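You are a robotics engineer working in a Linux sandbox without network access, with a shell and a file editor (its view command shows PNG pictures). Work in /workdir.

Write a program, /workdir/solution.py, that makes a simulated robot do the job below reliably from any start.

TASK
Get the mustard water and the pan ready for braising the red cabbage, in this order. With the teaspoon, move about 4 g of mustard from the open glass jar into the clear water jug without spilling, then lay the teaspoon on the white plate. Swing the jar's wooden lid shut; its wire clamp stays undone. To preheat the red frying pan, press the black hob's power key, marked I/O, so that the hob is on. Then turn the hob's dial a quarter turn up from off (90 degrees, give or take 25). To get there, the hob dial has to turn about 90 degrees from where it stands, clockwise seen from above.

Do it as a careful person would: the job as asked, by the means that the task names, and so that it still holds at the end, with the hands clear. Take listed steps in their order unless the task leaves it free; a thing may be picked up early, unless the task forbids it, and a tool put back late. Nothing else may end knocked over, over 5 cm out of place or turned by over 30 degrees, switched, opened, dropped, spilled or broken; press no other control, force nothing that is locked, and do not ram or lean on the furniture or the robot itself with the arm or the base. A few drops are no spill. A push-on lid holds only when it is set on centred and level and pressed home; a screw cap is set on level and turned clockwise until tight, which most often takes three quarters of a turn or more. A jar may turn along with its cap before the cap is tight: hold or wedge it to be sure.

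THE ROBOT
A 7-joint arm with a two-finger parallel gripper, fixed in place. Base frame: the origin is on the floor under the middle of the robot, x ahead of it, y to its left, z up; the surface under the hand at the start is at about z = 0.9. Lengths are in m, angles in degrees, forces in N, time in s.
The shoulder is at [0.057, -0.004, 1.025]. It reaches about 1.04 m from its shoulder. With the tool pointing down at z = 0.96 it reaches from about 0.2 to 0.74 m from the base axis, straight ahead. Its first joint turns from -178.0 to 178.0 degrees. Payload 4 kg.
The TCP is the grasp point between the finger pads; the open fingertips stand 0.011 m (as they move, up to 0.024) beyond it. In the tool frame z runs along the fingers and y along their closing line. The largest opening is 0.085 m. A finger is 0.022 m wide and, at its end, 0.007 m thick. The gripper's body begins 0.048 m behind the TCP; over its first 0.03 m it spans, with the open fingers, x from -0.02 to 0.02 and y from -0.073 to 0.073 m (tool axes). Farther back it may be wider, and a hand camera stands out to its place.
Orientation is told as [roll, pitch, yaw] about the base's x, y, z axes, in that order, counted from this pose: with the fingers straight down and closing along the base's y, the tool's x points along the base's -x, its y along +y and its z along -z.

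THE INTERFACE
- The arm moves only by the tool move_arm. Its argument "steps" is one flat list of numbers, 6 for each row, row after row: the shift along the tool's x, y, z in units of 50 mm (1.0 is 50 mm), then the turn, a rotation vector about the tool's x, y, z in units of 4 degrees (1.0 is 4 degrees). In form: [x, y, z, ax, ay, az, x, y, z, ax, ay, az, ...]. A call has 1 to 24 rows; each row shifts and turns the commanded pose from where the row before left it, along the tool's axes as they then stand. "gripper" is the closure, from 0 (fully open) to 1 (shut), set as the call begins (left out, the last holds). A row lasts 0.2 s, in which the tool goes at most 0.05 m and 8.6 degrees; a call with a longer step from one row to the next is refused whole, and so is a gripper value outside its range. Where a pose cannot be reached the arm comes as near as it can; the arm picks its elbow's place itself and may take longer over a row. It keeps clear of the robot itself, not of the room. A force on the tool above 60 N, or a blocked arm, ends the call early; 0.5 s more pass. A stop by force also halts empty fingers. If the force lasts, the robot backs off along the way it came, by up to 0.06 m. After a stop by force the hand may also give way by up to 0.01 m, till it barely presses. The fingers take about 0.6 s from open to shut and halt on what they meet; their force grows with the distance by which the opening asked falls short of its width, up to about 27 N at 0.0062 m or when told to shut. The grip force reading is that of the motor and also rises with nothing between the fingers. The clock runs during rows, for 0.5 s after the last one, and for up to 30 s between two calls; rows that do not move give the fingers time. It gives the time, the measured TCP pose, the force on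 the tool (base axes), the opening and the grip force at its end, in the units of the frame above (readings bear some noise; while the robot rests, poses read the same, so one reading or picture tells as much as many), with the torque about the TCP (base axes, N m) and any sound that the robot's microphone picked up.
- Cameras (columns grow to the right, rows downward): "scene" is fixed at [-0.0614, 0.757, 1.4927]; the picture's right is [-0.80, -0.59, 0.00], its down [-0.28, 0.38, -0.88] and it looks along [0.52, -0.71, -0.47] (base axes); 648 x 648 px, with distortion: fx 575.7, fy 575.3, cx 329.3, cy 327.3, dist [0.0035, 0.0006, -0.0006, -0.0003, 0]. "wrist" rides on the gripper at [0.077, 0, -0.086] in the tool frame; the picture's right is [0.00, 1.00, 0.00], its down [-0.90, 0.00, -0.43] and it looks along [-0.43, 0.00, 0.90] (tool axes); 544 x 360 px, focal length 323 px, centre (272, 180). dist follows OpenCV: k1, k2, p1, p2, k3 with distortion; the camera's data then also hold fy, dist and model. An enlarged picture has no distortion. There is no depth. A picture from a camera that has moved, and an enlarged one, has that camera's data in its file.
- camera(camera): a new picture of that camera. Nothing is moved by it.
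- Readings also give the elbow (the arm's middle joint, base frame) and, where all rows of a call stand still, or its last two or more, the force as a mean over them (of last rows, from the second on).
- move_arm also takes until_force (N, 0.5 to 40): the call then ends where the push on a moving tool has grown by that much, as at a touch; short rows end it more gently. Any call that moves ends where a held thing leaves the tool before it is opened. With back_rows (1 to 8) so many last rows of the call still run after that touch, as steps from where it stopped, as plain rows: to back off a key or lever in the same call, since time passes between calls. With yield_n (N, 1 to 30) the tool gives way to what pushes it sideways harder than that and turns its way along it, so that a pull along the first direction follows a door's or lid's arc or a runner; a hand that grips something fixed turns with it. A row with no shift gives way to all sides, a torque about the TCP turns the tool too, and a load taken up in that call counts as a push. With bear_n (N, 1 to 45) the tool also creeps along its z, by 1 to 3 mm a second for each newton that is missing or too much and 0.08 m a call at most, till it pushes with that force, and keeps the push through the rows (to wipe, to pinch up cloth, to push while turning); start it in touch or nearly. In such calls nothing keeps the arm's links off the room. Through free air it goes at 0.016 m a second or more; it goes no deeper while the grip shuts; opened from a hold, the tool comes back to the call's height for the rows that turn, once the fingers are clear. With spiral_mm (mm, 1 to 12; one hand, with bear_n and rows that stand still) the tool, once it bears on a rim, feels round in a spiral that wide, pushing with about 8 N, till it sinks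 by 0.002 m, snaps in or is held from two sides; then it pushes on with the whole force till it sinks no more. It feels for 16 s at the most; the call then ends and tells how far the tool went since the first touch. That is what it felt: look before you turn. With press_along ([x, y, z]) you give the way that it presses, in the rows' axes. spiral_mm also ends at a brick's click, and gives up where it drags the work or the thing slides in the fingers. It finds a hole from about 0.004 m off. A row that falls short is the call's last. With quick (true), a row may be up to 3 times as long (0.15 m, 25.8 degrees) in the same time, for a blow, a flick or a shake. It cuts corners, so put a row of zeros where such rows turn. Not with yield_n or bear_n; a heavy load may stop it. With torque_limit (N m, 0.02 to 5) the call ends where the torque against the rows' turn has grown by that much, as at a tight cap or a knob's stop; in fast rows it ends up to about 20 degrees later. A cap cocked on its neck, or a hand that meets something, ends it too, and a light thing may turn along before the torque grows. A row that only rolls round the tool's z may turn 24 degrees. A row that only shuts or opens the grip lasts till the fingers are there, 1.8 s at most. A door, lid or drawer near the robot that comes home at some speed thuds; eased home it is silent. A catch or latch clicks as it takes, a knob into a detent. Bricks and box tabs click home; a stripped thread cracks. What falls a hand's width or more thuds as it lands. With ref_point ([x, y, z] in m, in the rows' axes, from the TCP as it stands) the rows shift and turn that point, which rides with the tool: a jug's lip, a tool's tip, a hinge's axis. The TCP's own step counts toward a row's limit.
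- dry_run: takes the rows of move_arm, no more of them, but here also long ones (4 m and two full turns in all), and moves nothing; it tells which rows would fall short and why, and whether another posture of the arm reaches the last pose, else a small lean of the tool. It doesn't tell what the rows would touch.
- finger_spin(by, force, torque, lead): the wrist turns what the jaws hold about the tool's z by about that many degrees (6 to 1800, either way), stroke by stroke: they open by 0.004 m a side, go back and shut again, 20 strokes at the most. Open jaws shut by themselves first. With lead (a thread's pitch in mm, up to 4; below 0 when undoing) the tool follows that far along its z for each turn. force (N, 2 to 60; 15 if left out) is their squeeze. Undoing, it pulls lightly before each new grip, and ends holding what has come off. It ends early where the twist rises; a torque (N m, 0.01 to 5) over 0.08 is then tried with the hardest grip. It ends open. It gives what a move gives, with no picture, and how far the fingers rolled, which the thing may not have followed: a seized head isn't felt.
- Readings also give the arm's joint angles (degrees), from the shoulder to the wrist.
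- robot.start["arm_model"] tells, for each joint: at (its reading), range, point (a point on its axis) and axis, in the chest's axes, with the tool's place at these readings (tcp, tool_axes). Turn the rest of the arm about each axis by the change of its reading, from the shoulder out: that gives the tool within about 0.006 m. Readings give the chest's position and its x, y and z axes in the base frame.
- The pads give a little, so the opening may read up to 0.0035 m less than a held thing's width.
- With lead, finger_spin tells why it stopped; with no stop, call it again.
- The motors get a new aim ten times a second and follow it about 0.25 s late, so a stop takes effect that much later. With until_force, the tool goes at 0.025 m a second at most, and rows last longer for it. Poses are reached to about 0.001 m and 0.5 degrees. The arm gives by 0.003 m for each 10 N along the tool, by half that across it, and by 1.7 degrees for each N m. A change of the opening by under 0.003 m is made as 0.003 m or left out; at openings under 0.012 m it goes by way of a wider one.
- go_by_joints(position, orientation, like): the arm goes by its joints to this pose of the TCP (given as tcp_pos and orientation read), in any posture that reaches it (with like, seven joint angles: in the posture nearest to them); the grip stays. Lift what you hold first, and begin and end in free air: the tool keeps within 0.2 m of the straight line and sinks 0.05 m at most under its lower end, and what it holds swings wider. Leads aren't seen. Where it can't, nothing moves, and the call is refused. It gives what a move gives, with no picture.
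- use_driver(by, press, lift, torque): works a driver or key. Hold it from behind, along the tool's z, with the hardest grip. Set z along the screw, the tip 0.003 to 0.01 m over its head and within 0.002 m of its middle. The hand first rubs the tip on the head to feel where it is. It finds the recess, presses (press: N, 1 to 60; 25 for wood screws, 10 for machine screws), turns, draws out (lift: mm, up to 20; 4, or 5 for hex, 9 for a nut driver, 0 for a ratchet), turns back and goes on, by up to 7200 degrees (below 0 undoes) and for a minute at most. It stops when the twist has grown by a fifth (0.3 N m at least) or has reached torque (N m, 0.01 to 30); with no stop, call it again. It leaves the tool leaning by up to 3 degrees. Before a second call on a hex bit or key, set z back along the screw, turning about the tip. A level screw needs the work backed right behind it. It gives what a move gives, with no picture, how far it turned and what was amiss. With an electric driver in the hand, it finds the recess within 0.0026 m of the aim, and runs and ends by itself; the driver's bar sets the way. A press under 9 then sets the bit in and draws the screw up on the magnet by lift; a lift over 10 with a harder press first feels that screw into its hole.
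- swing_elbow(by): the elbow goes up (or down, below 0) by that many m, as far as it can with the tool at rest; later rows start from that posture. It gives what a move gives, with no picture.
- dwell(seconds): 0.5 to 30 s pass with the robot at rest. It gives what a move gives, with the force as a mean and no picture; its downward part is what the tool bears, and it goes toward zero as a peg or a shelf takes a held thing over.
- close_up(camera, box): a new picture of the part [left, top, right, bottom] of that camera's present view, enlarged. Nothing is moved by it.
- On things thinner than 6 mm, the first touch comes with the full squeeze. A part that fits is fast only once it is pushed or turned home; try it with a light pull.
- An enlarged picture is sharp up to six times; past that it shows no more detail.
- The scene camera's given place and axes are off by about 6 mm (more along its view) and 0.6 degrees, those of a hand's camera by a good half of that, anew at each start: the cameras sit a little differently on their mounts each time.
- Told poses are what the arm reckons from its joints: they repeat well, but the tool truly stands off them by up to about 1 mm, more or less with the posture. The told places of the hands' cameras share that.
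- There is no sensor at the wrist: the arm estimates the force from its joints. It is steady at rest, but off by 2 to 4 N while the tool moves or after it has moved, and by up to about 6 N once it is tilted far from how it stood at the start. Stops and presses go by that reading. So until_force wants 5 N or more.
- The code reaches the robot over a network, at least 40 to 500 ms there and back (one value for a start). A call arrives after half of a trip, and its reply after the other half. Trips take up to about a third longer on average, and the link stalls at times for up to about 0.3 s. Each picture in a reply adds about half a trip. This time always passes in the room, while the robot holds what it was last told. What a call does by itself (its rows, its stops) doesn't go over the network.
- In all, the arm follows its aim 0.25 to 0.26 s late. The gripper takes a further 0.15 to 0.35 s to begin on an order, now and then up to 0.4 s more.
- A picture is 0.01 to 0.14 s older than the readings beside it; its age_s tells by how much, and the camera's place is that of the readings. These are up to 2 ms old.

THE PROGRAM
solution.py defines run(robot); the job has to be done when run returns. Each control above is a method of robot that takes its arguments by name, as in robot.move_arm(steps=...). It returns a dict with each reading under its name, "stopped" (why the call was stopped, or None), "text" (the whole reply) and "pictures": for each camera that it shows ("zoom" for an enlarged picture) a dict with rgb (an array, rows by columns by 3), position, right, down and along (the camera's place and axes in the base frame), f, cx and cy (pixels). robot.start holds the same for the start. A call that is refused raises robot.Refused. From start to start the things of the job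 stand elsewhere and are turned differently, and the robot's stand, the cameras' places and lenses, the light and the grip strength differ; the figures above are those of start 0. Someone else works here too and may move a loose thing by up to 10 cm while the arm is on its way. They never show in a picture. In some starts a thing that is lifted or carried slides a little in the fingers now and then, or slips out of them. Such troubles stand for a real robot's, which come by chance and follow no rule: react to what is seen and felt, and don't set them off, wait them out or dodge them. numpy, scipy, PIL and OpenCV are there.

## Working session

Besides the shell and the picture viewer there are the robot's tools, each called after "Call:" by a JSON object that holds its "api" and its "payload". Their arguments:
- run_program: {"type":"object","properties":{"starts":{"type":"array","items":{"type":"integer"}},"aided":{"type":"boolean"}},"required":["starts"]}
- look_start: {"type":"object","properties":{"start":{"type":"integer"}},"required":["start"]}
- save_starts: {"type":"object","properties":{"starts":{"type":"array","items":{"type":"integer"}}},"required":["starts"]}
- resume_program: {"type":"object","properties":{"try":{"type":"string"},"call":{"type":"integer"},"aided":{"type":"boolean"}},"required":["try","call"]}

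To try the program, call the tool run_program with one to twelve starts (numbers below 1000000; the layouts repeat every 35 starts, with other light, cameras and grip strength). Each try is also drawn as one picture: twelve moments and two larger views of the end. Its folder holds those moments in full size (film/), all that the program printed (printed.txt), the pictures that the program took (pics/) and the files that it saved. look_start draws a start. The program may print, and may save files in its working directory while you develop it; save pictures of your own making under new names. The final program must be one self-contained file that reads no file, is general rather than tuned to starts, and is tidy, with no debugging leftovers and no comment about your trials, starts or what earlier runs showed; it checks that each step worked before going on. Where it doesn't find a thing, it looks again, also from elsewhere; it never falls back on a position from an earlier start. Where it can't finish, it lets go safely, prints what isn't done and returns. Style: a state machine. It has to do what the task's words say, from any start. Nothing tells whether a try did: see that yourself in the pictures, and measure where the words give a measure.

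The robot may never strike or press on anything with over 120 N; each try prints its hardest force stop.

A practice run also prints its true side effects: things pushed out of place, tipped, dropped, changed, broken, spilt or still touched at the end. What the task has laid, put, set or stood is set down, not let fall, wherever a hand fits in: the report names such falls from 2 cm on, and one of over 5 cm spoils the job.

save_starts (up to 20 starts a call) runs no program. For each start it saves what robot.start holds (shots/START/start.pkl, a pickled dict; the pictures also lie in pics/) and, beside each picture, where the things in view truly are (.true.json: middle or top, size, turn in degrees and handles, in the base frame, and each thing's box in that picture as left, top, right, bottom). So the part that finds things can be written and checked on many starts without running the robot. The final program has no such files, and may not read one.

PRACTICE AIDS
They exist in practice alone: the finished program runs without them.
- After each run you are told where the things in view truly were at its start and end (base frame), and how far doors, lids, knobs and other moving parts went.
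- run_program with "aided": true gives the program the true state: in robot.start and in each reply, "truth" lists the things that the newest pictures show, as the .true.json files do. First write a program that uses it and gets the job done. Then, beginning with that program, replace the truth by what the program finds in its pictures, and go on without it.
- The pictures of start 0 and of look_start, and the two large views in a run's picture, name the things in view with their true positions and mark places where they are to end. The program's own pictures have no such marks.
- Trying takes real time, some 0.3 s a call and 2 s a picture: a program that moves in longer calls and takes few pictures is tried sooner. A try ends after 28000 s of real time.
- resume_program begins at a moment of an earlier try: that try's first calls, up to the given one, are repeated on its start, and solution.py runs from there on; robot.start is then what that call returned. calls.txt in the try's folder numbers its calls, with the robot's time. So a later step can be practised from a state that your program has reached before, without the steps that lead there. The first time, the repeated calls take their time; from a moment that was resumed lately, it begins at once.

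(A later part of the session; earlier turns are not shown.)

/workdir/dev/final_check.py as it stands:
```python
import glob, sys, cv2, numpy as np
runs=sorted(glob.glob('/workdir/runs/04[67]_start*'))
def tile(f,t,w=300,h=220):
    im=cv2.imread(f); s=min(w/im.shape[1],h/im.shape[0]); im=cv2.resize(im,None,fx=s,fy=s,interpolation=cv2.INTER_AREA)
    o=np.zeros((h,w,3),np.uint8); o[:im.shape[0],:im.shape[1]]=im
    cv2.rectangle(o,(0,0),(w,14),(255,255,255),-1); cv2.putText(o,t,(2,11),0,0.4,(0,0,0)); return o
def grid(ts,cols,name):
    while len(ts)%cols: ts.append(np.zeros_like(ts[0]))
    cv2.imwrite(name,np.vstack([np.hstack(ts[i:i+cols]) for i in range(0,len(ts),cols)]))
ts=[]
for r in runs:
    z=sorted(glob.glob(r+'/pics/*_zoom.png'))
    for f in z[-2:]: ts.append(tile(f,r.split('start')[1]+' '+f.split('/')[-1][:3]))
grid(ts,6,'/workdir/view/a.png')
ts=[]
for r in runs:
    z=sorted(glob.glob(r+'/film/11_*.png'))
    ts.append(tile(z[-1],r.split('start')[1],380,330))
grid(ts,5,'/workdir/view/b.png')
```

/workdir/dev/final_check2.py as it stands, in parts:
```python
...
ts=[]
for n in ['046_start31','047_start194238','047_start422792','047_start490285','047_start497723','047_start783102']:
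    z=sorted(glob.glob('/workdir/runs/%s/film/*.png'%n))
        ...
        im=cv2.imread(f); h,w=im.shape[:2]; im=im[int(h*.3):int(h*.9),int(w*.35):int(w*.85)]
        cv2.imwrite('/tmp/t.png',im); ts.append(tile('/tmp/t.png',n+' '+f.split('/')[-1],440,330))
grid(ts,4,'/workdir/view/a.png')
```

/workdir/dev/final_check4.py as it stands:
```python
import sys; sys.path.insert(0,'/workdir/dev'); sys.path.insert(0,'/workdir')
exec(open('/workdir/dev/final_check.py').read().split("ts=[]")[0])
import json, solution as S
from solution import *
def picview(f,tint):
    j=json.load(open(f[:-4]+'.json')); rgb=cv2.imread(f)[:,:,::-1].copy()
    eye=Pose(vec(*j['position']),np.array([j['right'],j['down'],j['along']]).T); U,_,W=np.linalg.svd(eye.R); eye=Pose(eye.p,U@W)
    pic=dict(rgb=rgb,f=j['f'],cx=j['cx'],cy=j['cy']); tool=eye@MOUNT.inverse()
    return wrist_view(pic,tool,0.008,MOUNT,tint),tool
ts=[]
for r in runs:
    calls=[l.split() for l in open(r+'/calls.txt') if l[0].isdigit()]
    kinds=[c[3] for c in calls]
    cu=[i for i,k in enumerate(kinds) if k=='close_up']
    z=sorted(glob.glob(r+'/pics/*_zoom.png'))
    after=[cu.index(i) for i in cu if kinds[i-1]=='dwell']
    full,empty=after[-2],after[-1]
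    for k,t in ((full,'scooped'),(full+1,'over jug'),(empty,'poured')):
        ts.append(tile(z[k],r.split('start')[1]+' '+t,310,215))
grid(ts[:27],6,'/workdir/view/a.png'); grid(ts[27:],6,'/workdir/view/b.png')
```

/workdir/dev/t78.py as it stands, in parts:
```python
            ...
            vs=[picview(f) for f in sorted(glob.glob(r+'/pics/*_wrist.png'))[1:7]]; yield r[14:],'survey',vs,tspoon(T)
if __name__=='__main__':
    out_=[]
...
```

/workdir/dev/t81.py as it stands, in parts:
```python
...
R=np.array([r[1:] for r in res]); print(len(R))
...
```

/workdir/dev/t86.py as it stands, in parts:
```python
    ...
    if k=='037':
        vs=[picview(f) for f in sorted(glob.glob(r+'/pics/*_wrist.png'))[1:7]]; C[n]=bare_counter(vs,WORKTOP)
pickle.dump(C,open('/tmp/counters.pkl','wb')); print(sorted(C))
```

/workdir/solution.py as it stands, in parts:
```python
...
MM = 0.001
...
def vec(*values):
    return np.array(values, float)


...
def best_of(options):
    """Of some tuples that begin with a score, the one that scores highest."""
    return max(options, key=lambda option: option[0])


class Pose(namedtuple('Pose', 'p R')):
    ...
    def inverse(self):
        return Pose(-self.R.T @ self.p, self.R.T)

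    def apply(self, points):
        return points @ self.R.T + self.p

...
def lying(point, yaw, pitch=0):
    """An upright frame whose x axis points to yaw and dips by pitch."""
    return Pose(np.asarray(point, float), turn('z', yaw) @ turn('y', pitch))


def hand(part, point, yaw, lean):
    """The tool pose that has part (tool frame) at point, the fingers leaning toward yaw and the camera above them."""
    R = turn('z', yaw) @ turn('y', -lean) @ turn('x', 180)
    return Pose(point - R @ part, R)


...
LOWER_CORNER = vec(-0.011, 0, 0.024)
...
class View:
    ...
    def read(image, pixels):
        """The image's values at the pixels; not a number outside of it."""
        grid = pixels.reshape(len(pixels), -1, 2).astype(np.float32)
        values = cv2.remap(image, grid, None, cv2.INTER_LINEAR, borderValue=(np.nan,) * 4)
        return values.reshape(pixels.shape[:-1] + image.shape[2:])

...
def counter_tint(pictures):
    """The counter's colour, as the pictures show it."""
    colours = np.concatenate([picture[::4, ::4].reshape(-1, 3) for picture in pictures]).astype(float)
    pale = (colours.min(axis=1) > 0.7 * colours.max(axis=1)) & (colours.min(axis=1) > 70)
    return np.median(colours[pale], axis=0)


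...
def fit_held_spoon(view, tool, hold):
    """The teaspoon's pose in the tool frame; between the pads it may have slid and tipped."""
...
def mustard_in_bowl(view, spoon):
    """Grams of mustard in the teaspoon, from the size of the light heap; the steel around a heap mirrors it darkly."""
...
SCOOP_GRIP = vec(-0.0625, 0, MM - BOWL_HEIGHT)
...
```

View /workdir/view/a.png

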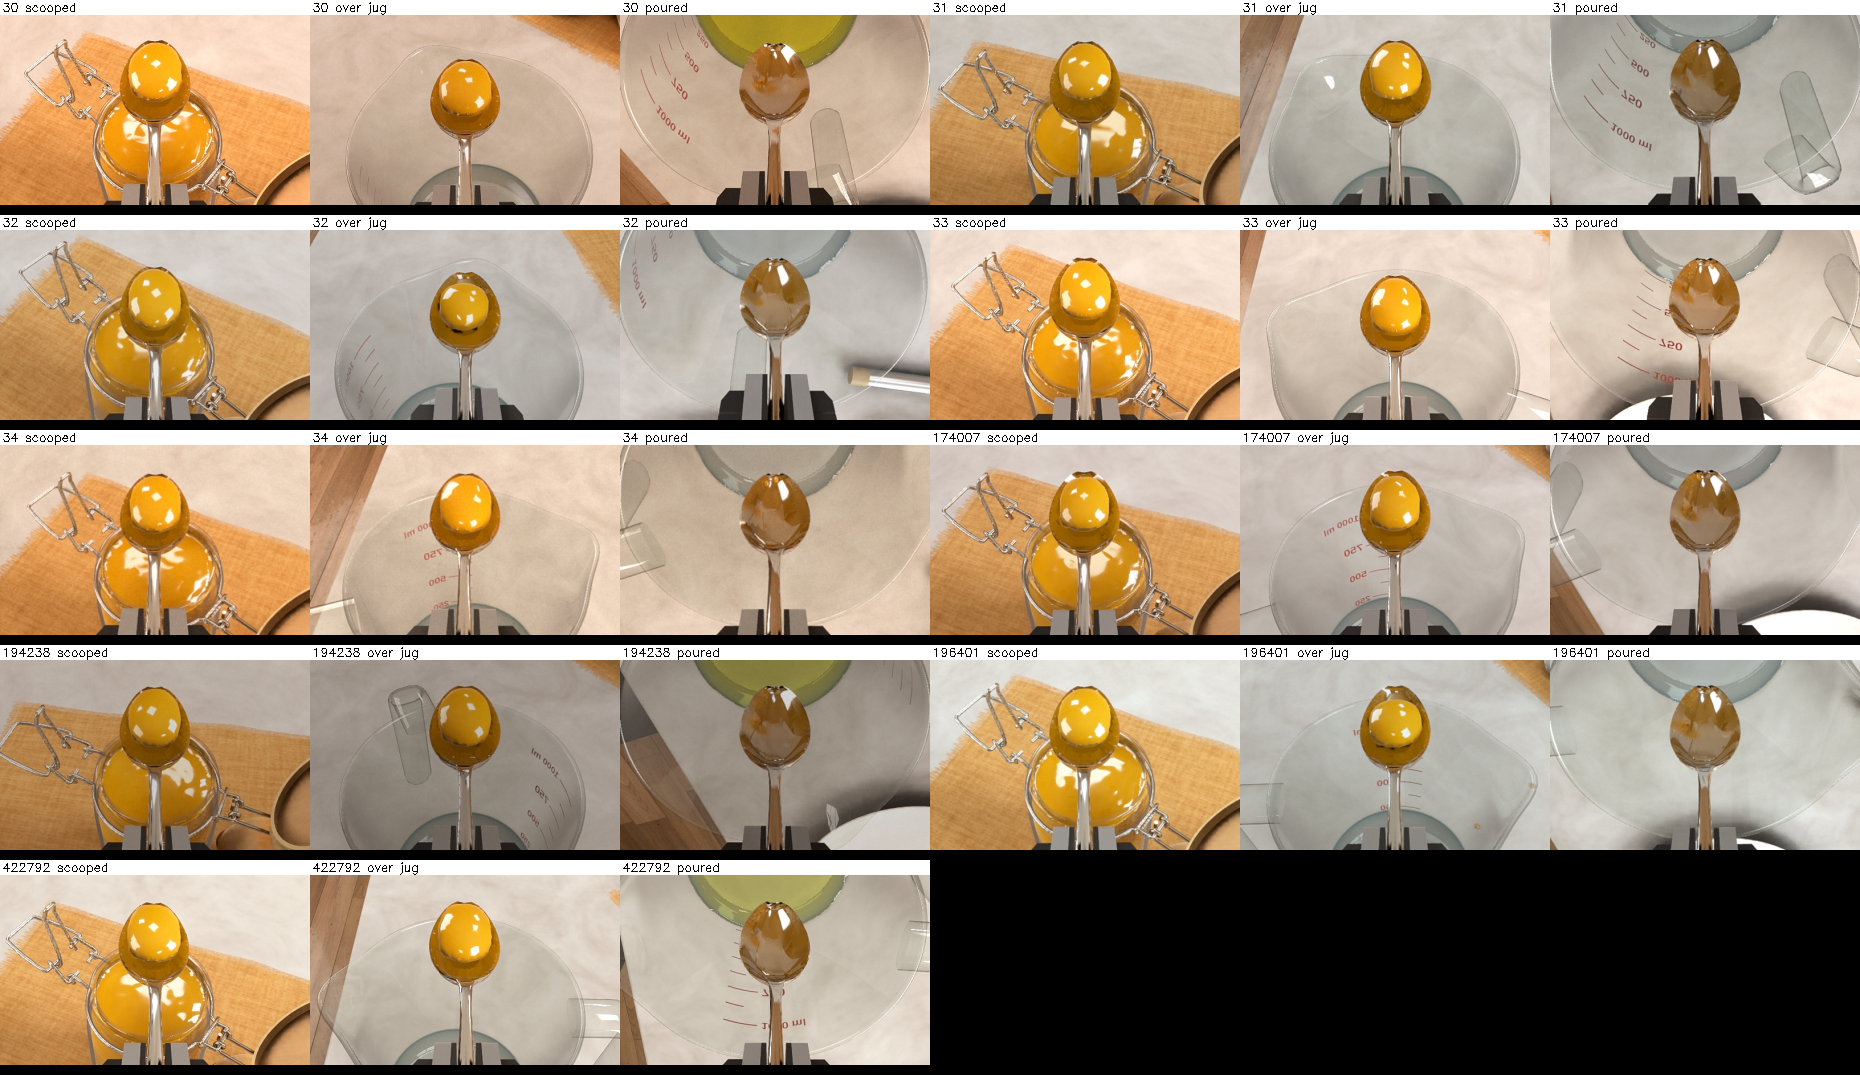

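View /workdir/view/b.png

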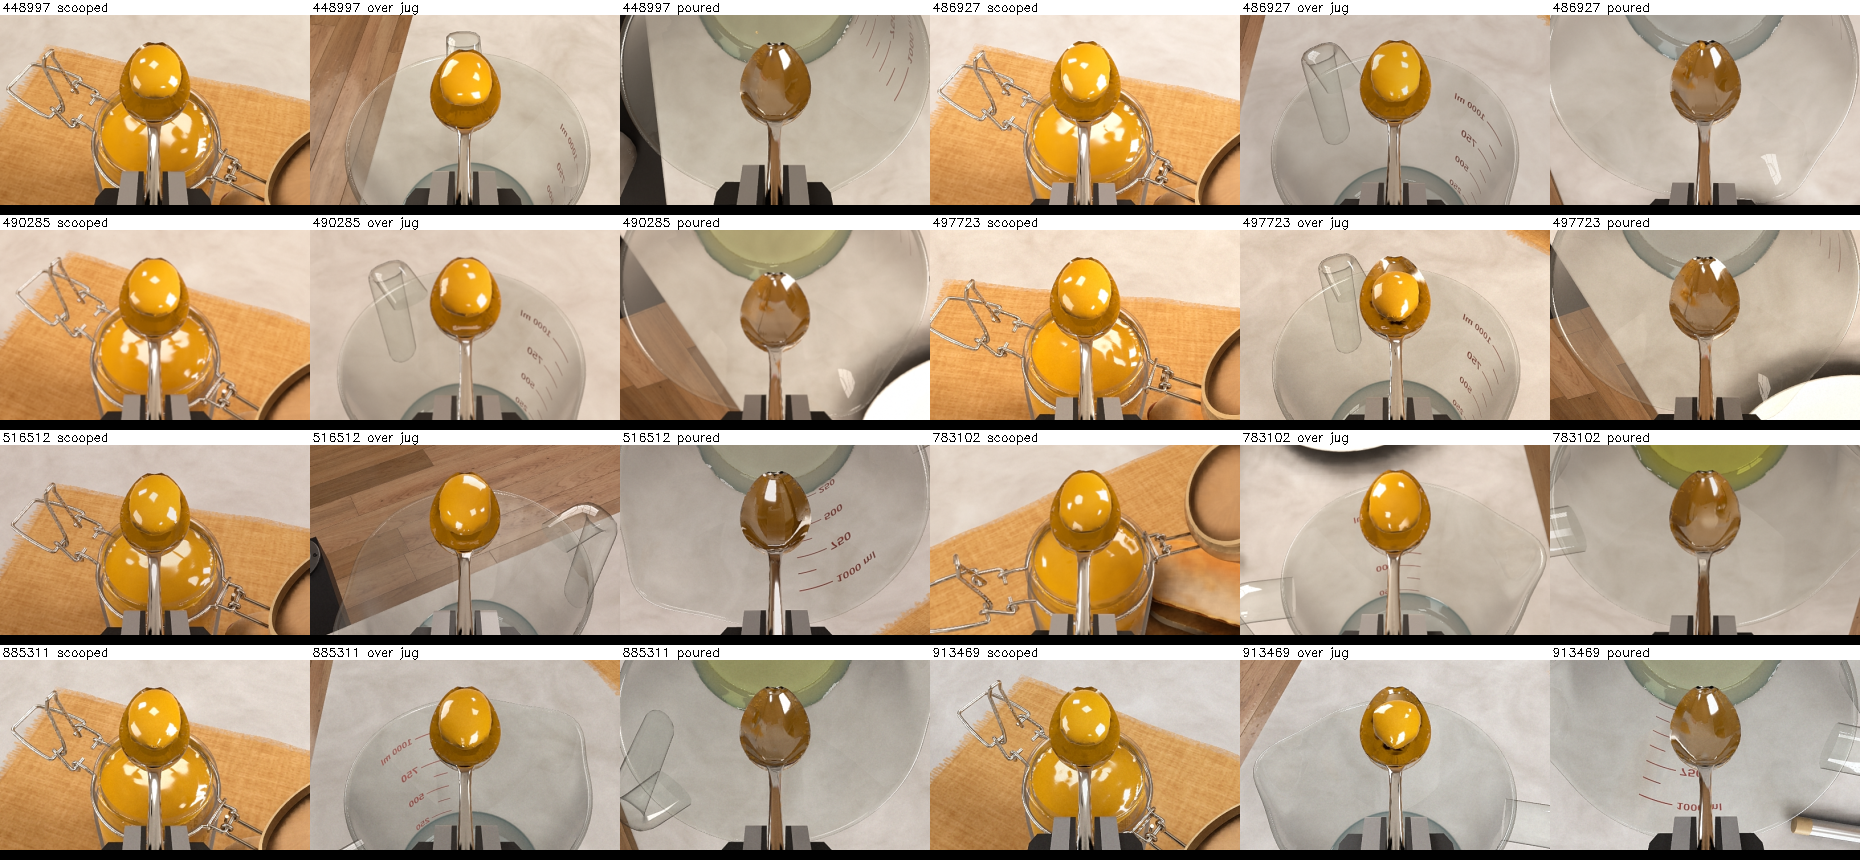

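```bash
cd /workdir && sed -n 1052,1059p solution.py; grep -n "LOWER_CORNER =\|FINGERTIP =\|^MOUNT\|FINGERTIP," solution.py; sed -n 1272,1305p solution.py; cat > dev/final_check5.py <<'EOF'
exec(open('/workdir/dev/final_check4.py').read().split("ts=[]\nfor r in runs:\n    calls")[0])
np.random.seed(0)
def measure(f,tint,hold=None):
    v,tool=picview(f,tint)
    if hold is None:
        sp=lying(vec(0,0,0),0)
        opts=[]
        for lean in (60,65,70):
            for s in (0,8,16,-8):
                h=hand(LOWER_CORNER,sp.apply(SCOOP_GRIP+vec(s*MM,0,0)),0,lean).inverse()@sp
                opts.append(fit_held_spoon(v,tool,h))
        hold=best_of(opts)[1]
    s,hold=fit_held_spoon(v,tool,hold)
    sp=tool@hold
    return s,hold,mustard_in_bowl(v,sp),np.degrees(np.arcsin(-sp.R[2,0])),np.degrees(np.arcsin(sp.R[2,1]))
def one(r):
    calls=[l.split() for l in open(r+'/calls.txt') if l[0].isdigit()]
    kinds=[c[3] for c in calls]
    cu=[i for i,k in enumerate(kinds) if k=='close_up']
    z=sorted(glob.glob(r+'/pics/*_zoom.png'))
    after=[cu.index(i) for i in cu if kinds[i-1]=='dwell']
    full,empty=after[-2],after[-1]
    tint=counter_tint([cv2.imread(g)[:,:,::-1] for g in sorted(glob.glob(r+'/pics/*_wrist.png'))[1:7]])
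    a=measure(z[full],tint); b=measure(z[full+1],tint,a[1]); c=measure(z[empty],tint,b[1])
    return '%7s  scooped %.2f g (fit %.2f pitch %.1f) | over jug %.2f g (fit %.2f pitch %.1f roll %.1f) | poured %.2f (fit %.2f)'%(r.split('start')[1],a[2],a[0],a[3],b[2],b[0],b[3],b[4],c[2],c[0])
if __name__=='__main__':
    from multiprocessing import Pool
    for l in Pool(4).map(one,runs): print(l)
EOF
python3 dev/final_check5.py
```

```text
# Where the fingertips go to scoop with the teaspoon, to right it and to turn it, in its own frame.
SCOOP_GRIP = vec(-0.0625, 0, MM - BOWL_HEIGHT)
END_GRIP = vec(-0.097, 0, MM - BOWL_HEIGHT)
BALANCE = vec(-0.0525, 0, 2 * MM - BOWL_HEIGHT)
SHORTEST_HOLD = 0.049                            # held nearer to its bowl, the teaspoon does not reach the mustard
AJAR = 0.7                                       # the closure at which the fingers just clear the spoon's handle
GRAMS, TRACE = 4.0, 1.0                          # a spoonful; and what may cling to an emptied teaspoon
108:FINGERTIP = vec(0, 0, 0.024)                     # tool frame, fingers nearly shut
109:LOWER_CORNER = vec(-0.011, 0, 0.024)
357:MOUNT = Pose(LENS, turn('y', -LENS_TILT) @ turn('z', 90))       # the wrist camera's nominal pose in the tool frame
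1225:            grip = Pose(BALANCE, turn('x', roll)) @ hand(LOWER_CORNER if lean else FINGERTIP, ORIGIN, back, lean)
1530:            return hand(LOWER_CORNER if lean else FINGERTIP, panel.apply(KEY), bearing(panel.apply(KEY)), lean)
    def in_jar(self, jar, yaw, ahead, over, pitch):
        return self.holding(lying(jar.p + (ahead * heading(yaw) + over * UP) * MM, yaw, pitch))

    def way_out_of_jar(self, jar, yaw):
        poses = [self.in_jar(jar, yaw, ahead, over, max(pitch, self.drain)) for ahead, over, pitch in WAY_OUT]
        level = self.in_jar(jar, yaw, 0, 32, 0)
        return poses + straight(poses[-1], level, 0.015, 6, self.arm.pivot) + [level]

    def level_way(self, start, point, yaw):
        """A gentle way for the full teaspoon, to a point that is higher than the jug."""
        over = self.holding(lying(point, yaw))
        high = Pose(at_height(start.p, max(start.p[2], over.p[2])), start.R)
        return straight(start, high, 0.01, 5) + around(high, over, 0.018, 3.5, self.arm.pivot, 0) + [over]

    def way_to_jug(self, start, yaw, offset=OVER_JUG * UP):
        return self.level_way(start, lying(self.scene.places['jug'].p, yaw).apply(offset), yaw)

    def way_into_jug(self, start, yaw):
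        poses = [start]
        for over, pitch in WAY_DOWN:
            station = self.holding(lying(self.scene.places['jug'].p + over * MM * UP, yaw, pitch))
            poses += straight(poses[-1], station, 0.014, 5, self.arm.pivot)
        return poses[1:]

    def plan_pour(self, start, joints, sides=(1, -1)):
        """How much at ease the arm is from start till the teaspoon is tipped into the jug, and the yaw for that."""
        options = []
        for aside in (side * angle for side in sides for angle in (40, 55, 70, 85, 100)):
            yaw = bearing(self.scene.places['jug'].p) + aside
            way = self.way_to_jug(start, yaw)
            ease = self.arm.ease_along(way[::2] + self.way_into_jug(way[-1], yaw), joints)
            options.append((min(ease, 0.8) - abs(abs(aside) - 70) / 500, yaw))
        return max(options)

     30  scooped 4.27 g (fit 0.72 pitch 0.8) | over jug 4.04 g (fit 0.66 pitch 4.7 roll 1.9) | poured 0.00 (fit 0.60)
     31  scooped 3.79 g (fit 0.69 pitch 2.8) | over jug 3.82 g (fit 0.73 pitch 1.5 roll 0.2) | poured 0.00 (fit 0.71)
     32  scooped 4.45 g (fit 0.52 pitch 4.3) | over jug 2.53 g (fit 0.60 pitch 3.1 roll -1.2) | poured 0.00 (fit 0.59)
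     33  scooped 4.03 g (fit 0.56 pitch 3.6) | over jug 3.94 g (fit 0.60 pitch 5.8 roll 2.6) | poured 0.00 (fit 0.58)
     34  scooped 4.22 g (fit 0.62 pitch 0.3) | over jug 4.11 g (fit 0.65 pitch -0.5 roll -0.5) | poured 0.00 (fit 0.63)
 174007  scooped 3.60 g (fit 0.62 pitch 2.2) | over jug 3.39 g (fit 0.64 pitch 1.8 roll -0.6) | poured 0.00 (fit 0.67)
 194238  scooped 4.10 g (fit 0.65 pitch 0.4) | over jug 3.82 g (fit 0.63 pitch -0.5 roll 2.3) | poured 0.00 (fit 0.57)
 196401  scooped 4.12 g (fit 0.57 pitch 2.8) | over jug 3.05 g (fit 0.57 pitch 2.4 roll -1.5) | poured 0.00 (fit 0.63)
 422792  scooped 4.22 g (fit 0.70 pitch -0.2) | over jug 4.15 g (fit 0.70 pitch -0.9 roll 0.5) | poured 0.00 (fit 0.61)
 448997  scooped 3.64 g (fit 0.59 pitch 0.5) | over jug 3.84 g (fit 0.60 pitch 1.7 roll -0.7) | poured 0.00 (fit 0.56)
 486927  scooped 3.81 g (fit 0.63 pitch 1.7) | over jug 3.75 g (fit 0.66 pitch 0.9 roll -1.7) | poured 0.00 (fit 0.63)
 490285  scooped 3.97 g (fit 0.63 pitch 2.3) | over jug 3.64 g (fit 0.60 pitch 0.6 roll 1.9) | poured 0.00 (fit 0.56)
 497723  scooped 4.17 g (fit 0.66 pitch -0.5) | over jug 2.64 g (fit 0.61 pitch -0.7 roll 2.2) | poured 0.00 (fit 0.60)
 516512  scooped 4.21 g (fit 0.70 pitch -0.3) | over jug 4.25 g (fit 0.64 pitch -1.0 roll 3.7) | poured 0.00 (fit 0.62)
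 783102  scooped 3.77 g (fit 0.64 pitch 3.5) | over jug 3.68 g (fit 0.66 pitch 2.2 roll 0.0) | poured 0.00 (fit 0.61)
 885311  scooped 4.28 g (fit 0.66 pitch 1.5) | over jug 4.20 g (fit 0.67 pitch 1.2 roll 1.6) | poured 0.00 (fit 0.61)
 913469  scooped 3.69 g (fit 0.63 pitch 1.5) | over jug 2.51 g (fit 0.72 pitch 0.7 roll 1.2) | poured 0.00 (fit 0.61)
```

```bash
cd /workdir && cat > dev/final_check6.py <<'EOF'
exec(open('/workdir/dev/final_check.py').read().split("ts=[]")[0])
r='/workdir/runs/047_start196401'
fs=sorted(glob.glob(r+'/pics/*.png'))
print([f.split('/')[-1] for f in fs])
sel=[f for f in fs if 80<=int(f.split('/')[-1][:3])<=100]
grid([tile(f,f.split('/')[-1],620,420) for f in sel[:9]],3,'/workdir/view/a.png')
EOF
python3 dev/final_check6.py
```

```text
['000_scene.png', '000_wrist.png', '004_wrist.png', '006_wrist.png', '010_wrist.png', '012_wrist.png', '015_wrist.png', '017_wrist.png', '020_wrist.png', '022_wrist.png', '023_zoom.png', '026_wrist.png', '027_zoom.png', '030_zoom.png', '050_wrist.png', '051_zoom.png', '056_zoom.png', '064_zoom.png', '068_zoom.png', '069_zoom.png', '071_zoom.png', '072_zoom.png', '080_zoom.png', '084_zoom.png', '085_wrist.png', '089_zoom.png', '095_zoom.png', '096_wrist.png', '098_zoom.png', '099_wrist.png', '111_wrist.png', '112_zoom.png', '114_wrist.png', '115_zoom.png', '120_zoom.png', '128_zoom.png', '132_wrist.png', '133_zoom.png', '136_wrist.png', '142_wrist.png', '143_zoom.png', '144_zoom.png', '147_wrist.png', '157_wrist.png', '158_zoom.png', '159_zoom.png']
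```

View /workdir/view/a.png

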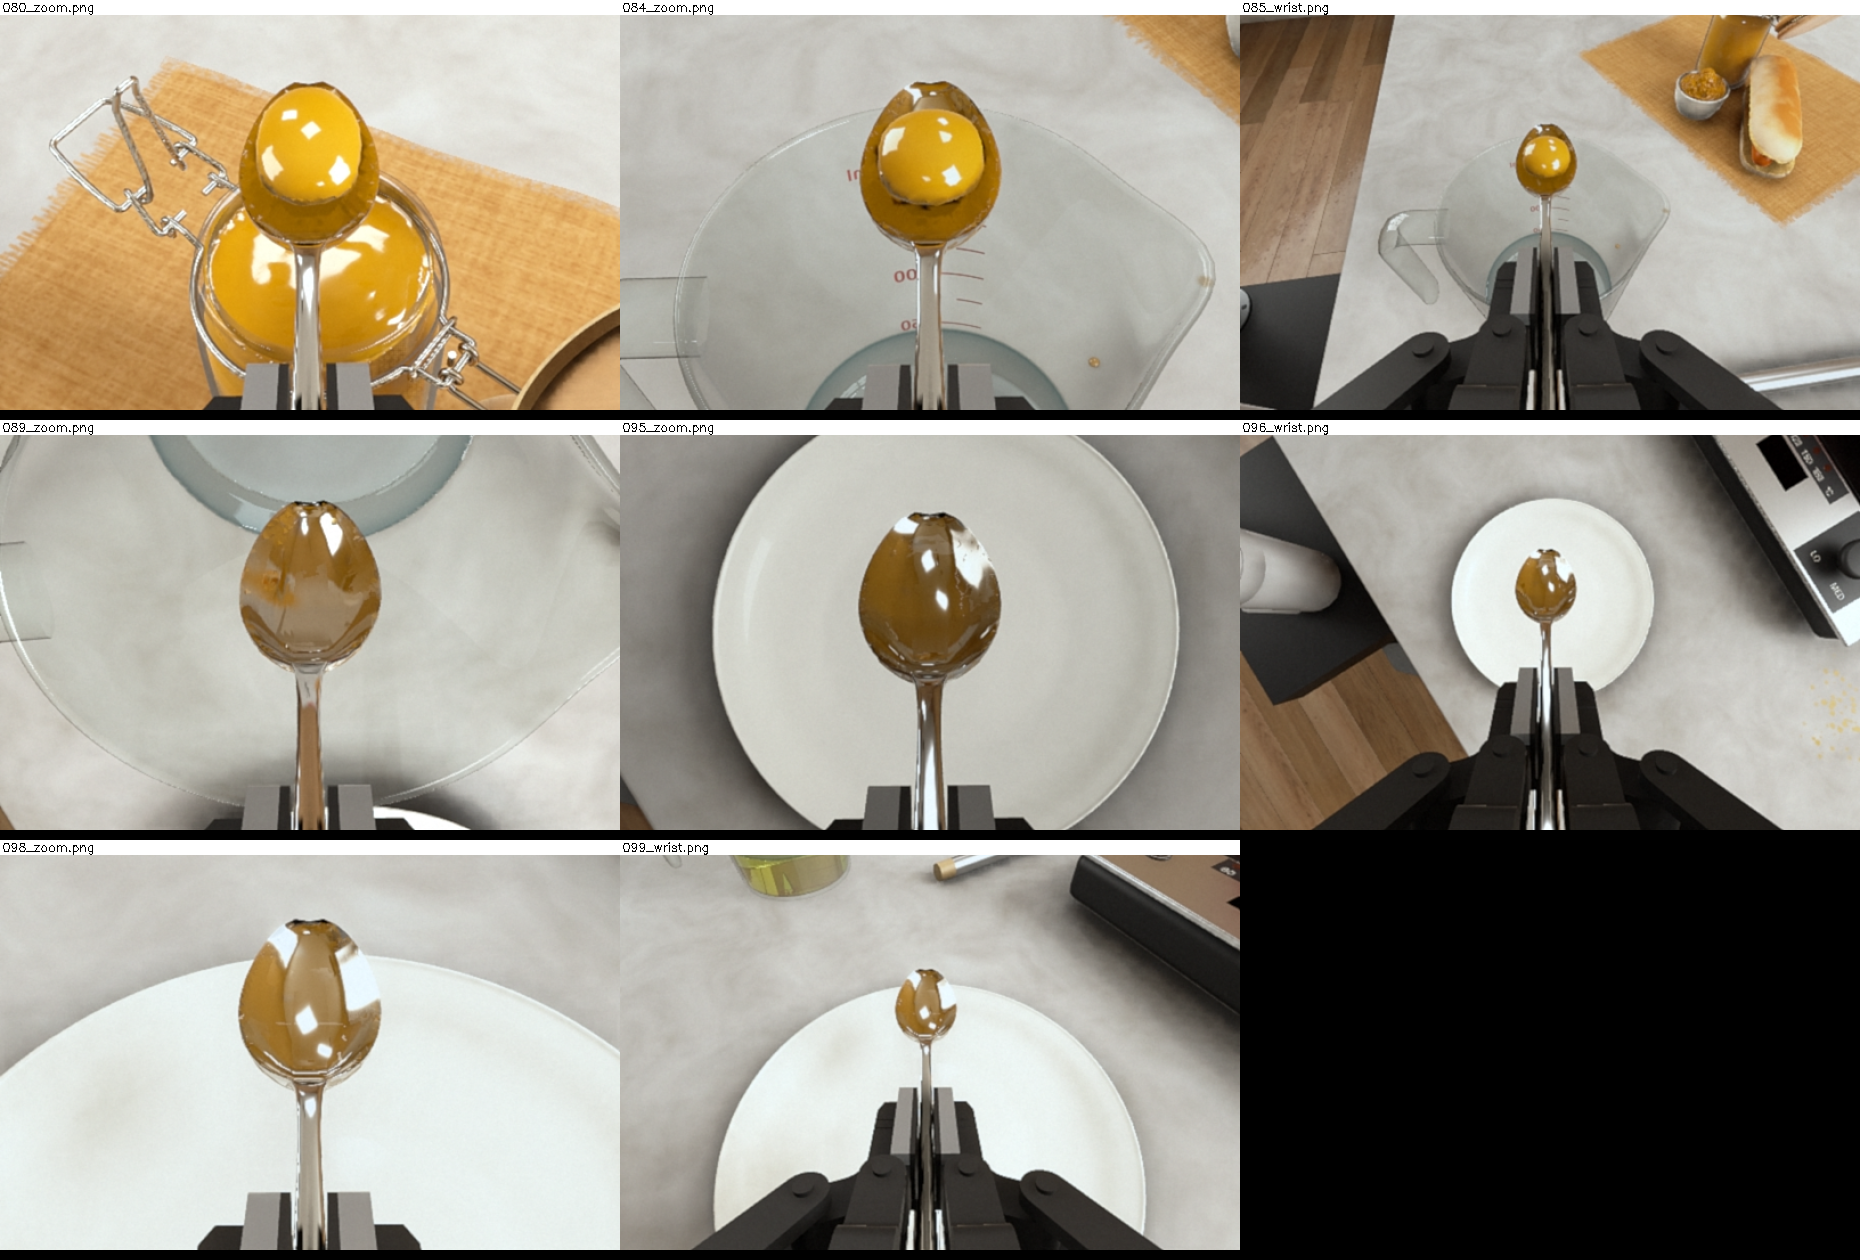

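```bash
cd /workdir && cat > dev/final_check7.py <<'EOF'
exec(open('/workdir/dev/final_check.py').read().split("ts=[]")[0])
ts=[]
for n in ['046_start32','047_start196401','047_start497723','047_start913469','047_start490285','046_start33']:
    r='/workdir/runs/'+n
    calls=[l.split() for l in open(r+'/calls.txt') if l[0].isdigit()]
    kinds=[c[3] for c in calls]
    cu=[i for i,k in enumerate(kinds) if k=='close_up']
    z=sorted(glob.glob(r+'/pics/*_zoom.png'))
    after=[cu.index(i) for i in cu if kinds[i-1]=='dwell']
    full=after[-2]
    print(n,[' '.join(c) for c in calls[cu[full]-1:cu[full+1]+1]])
    for k in (full,full+1):
        im=cv2.imread(z[k]); h,w=im.shape[:2]; im=im[int(h*.12):int(h*.68),int(w*.34):int(w*.66)]
        im=cv2.resize(im,None,fx=2.6,fy=2.6,interpolation=cv2.INTER_CUBIC)
        cv2.imwrite('/tmp/t.png',im); ts.append(tile('/tmp/t.png',n+' '+z[k].split('/')[-1],440,480))
grid(ts,4,'/workdir/view/a.png')
EOF
python3 dev/final_check7.py; cat dev/x_drain.py | head -40; grep -l "bowls.pkl\|blobs.pkl" dev/*.py
```

```text
046_start32 ['85 179.3 s dwell', '86 179.4 s close_up', '87 185.7 s move_arm', '88 186.5 s move_arm', '89 186.6 s close_up']
047_start196401 ['62 132.1 s dwell', '63 132.2 s close_up', '64 138.3 s move_arm', '65 140.1 s move_arm', '66 140.1 s close_up']
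047_start497723 ['62 132.6 s dwell', '63 132.7 s close_up', '64 139.1 s move_arm', '65 141.5 s move_arm', '66 141.6 s close_up']
047_start913469 ['62 129.1 s dwell', '63 129.2 s close_up', '64 135.4 s move_arm', '65 136.2 s move_arm', '66 136.3 s close_up']
047_start490285 ['62 139.1 s dwell', '63 139.3 s close_up', '64 145.7 s move_arm', '65 149.3 s move_arm', '66 149.5 s close_up']
046_start33 ['63 133.9 s dwell', '64 133.9 s close_up', '65 140.2 s move_arm', '66 141.8 s move_arm', '67 141.9 s close_up']

GRAMS_OFF = 9
def series(s):
    a = s.arm; jar = s.scene.places['jar']; yaw = (a.pose @ a.hold).yaw
    for drain in (17, 23, 27, 31, 35, 39, 31, 23, 17):
        s.drain = drain
        a.move(s.in_jar(jar, yaw, *OVER_JAR), step=0.015); s.check_hold(); jar = s.scene.confirm('jar'); a.settle(s.in_jar(jar, yaw, *OVER_JAR))
        a.move(s.in_jar(jar, yaw, *DIPPED), step=0.006); a.wait(2.5)
        a.follow(s.way_out_of_jar(jar, yaw)); a.wait(1); log('RESULT drain', drain, '%.2f' % s.mustard_held())
    s.drain = 15
    a.move(s.in_jar(jar, yaw, *OVER_JAR), step=0.015); a.move(s.in_jar(jar, yaw, *DIPPED), step=0.006); a.wait(2.5)
    a.follow(s.way_out_of_jar(jar, yaw)); a.wait(1); log('RESULT full', '%.2f' % s.mustard_held())
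    for pitch in (10, 15, 20, 25, 30, 35):
        a.move(s.in_jar(jar, yaw, -6, 22, pitch), step=0.01); a.wait(3)
        a.move(s.in_jar(jar, yaw, 0, 35, 0), step=0.01); a.wait(1); log('RESULT tip', pitch, '%.2f' % s.mustard_held())
Job.carry = series
dev/t19.py
dev/t20.py
dev/t21.py
dev/t47.py
dev/t48.py
```

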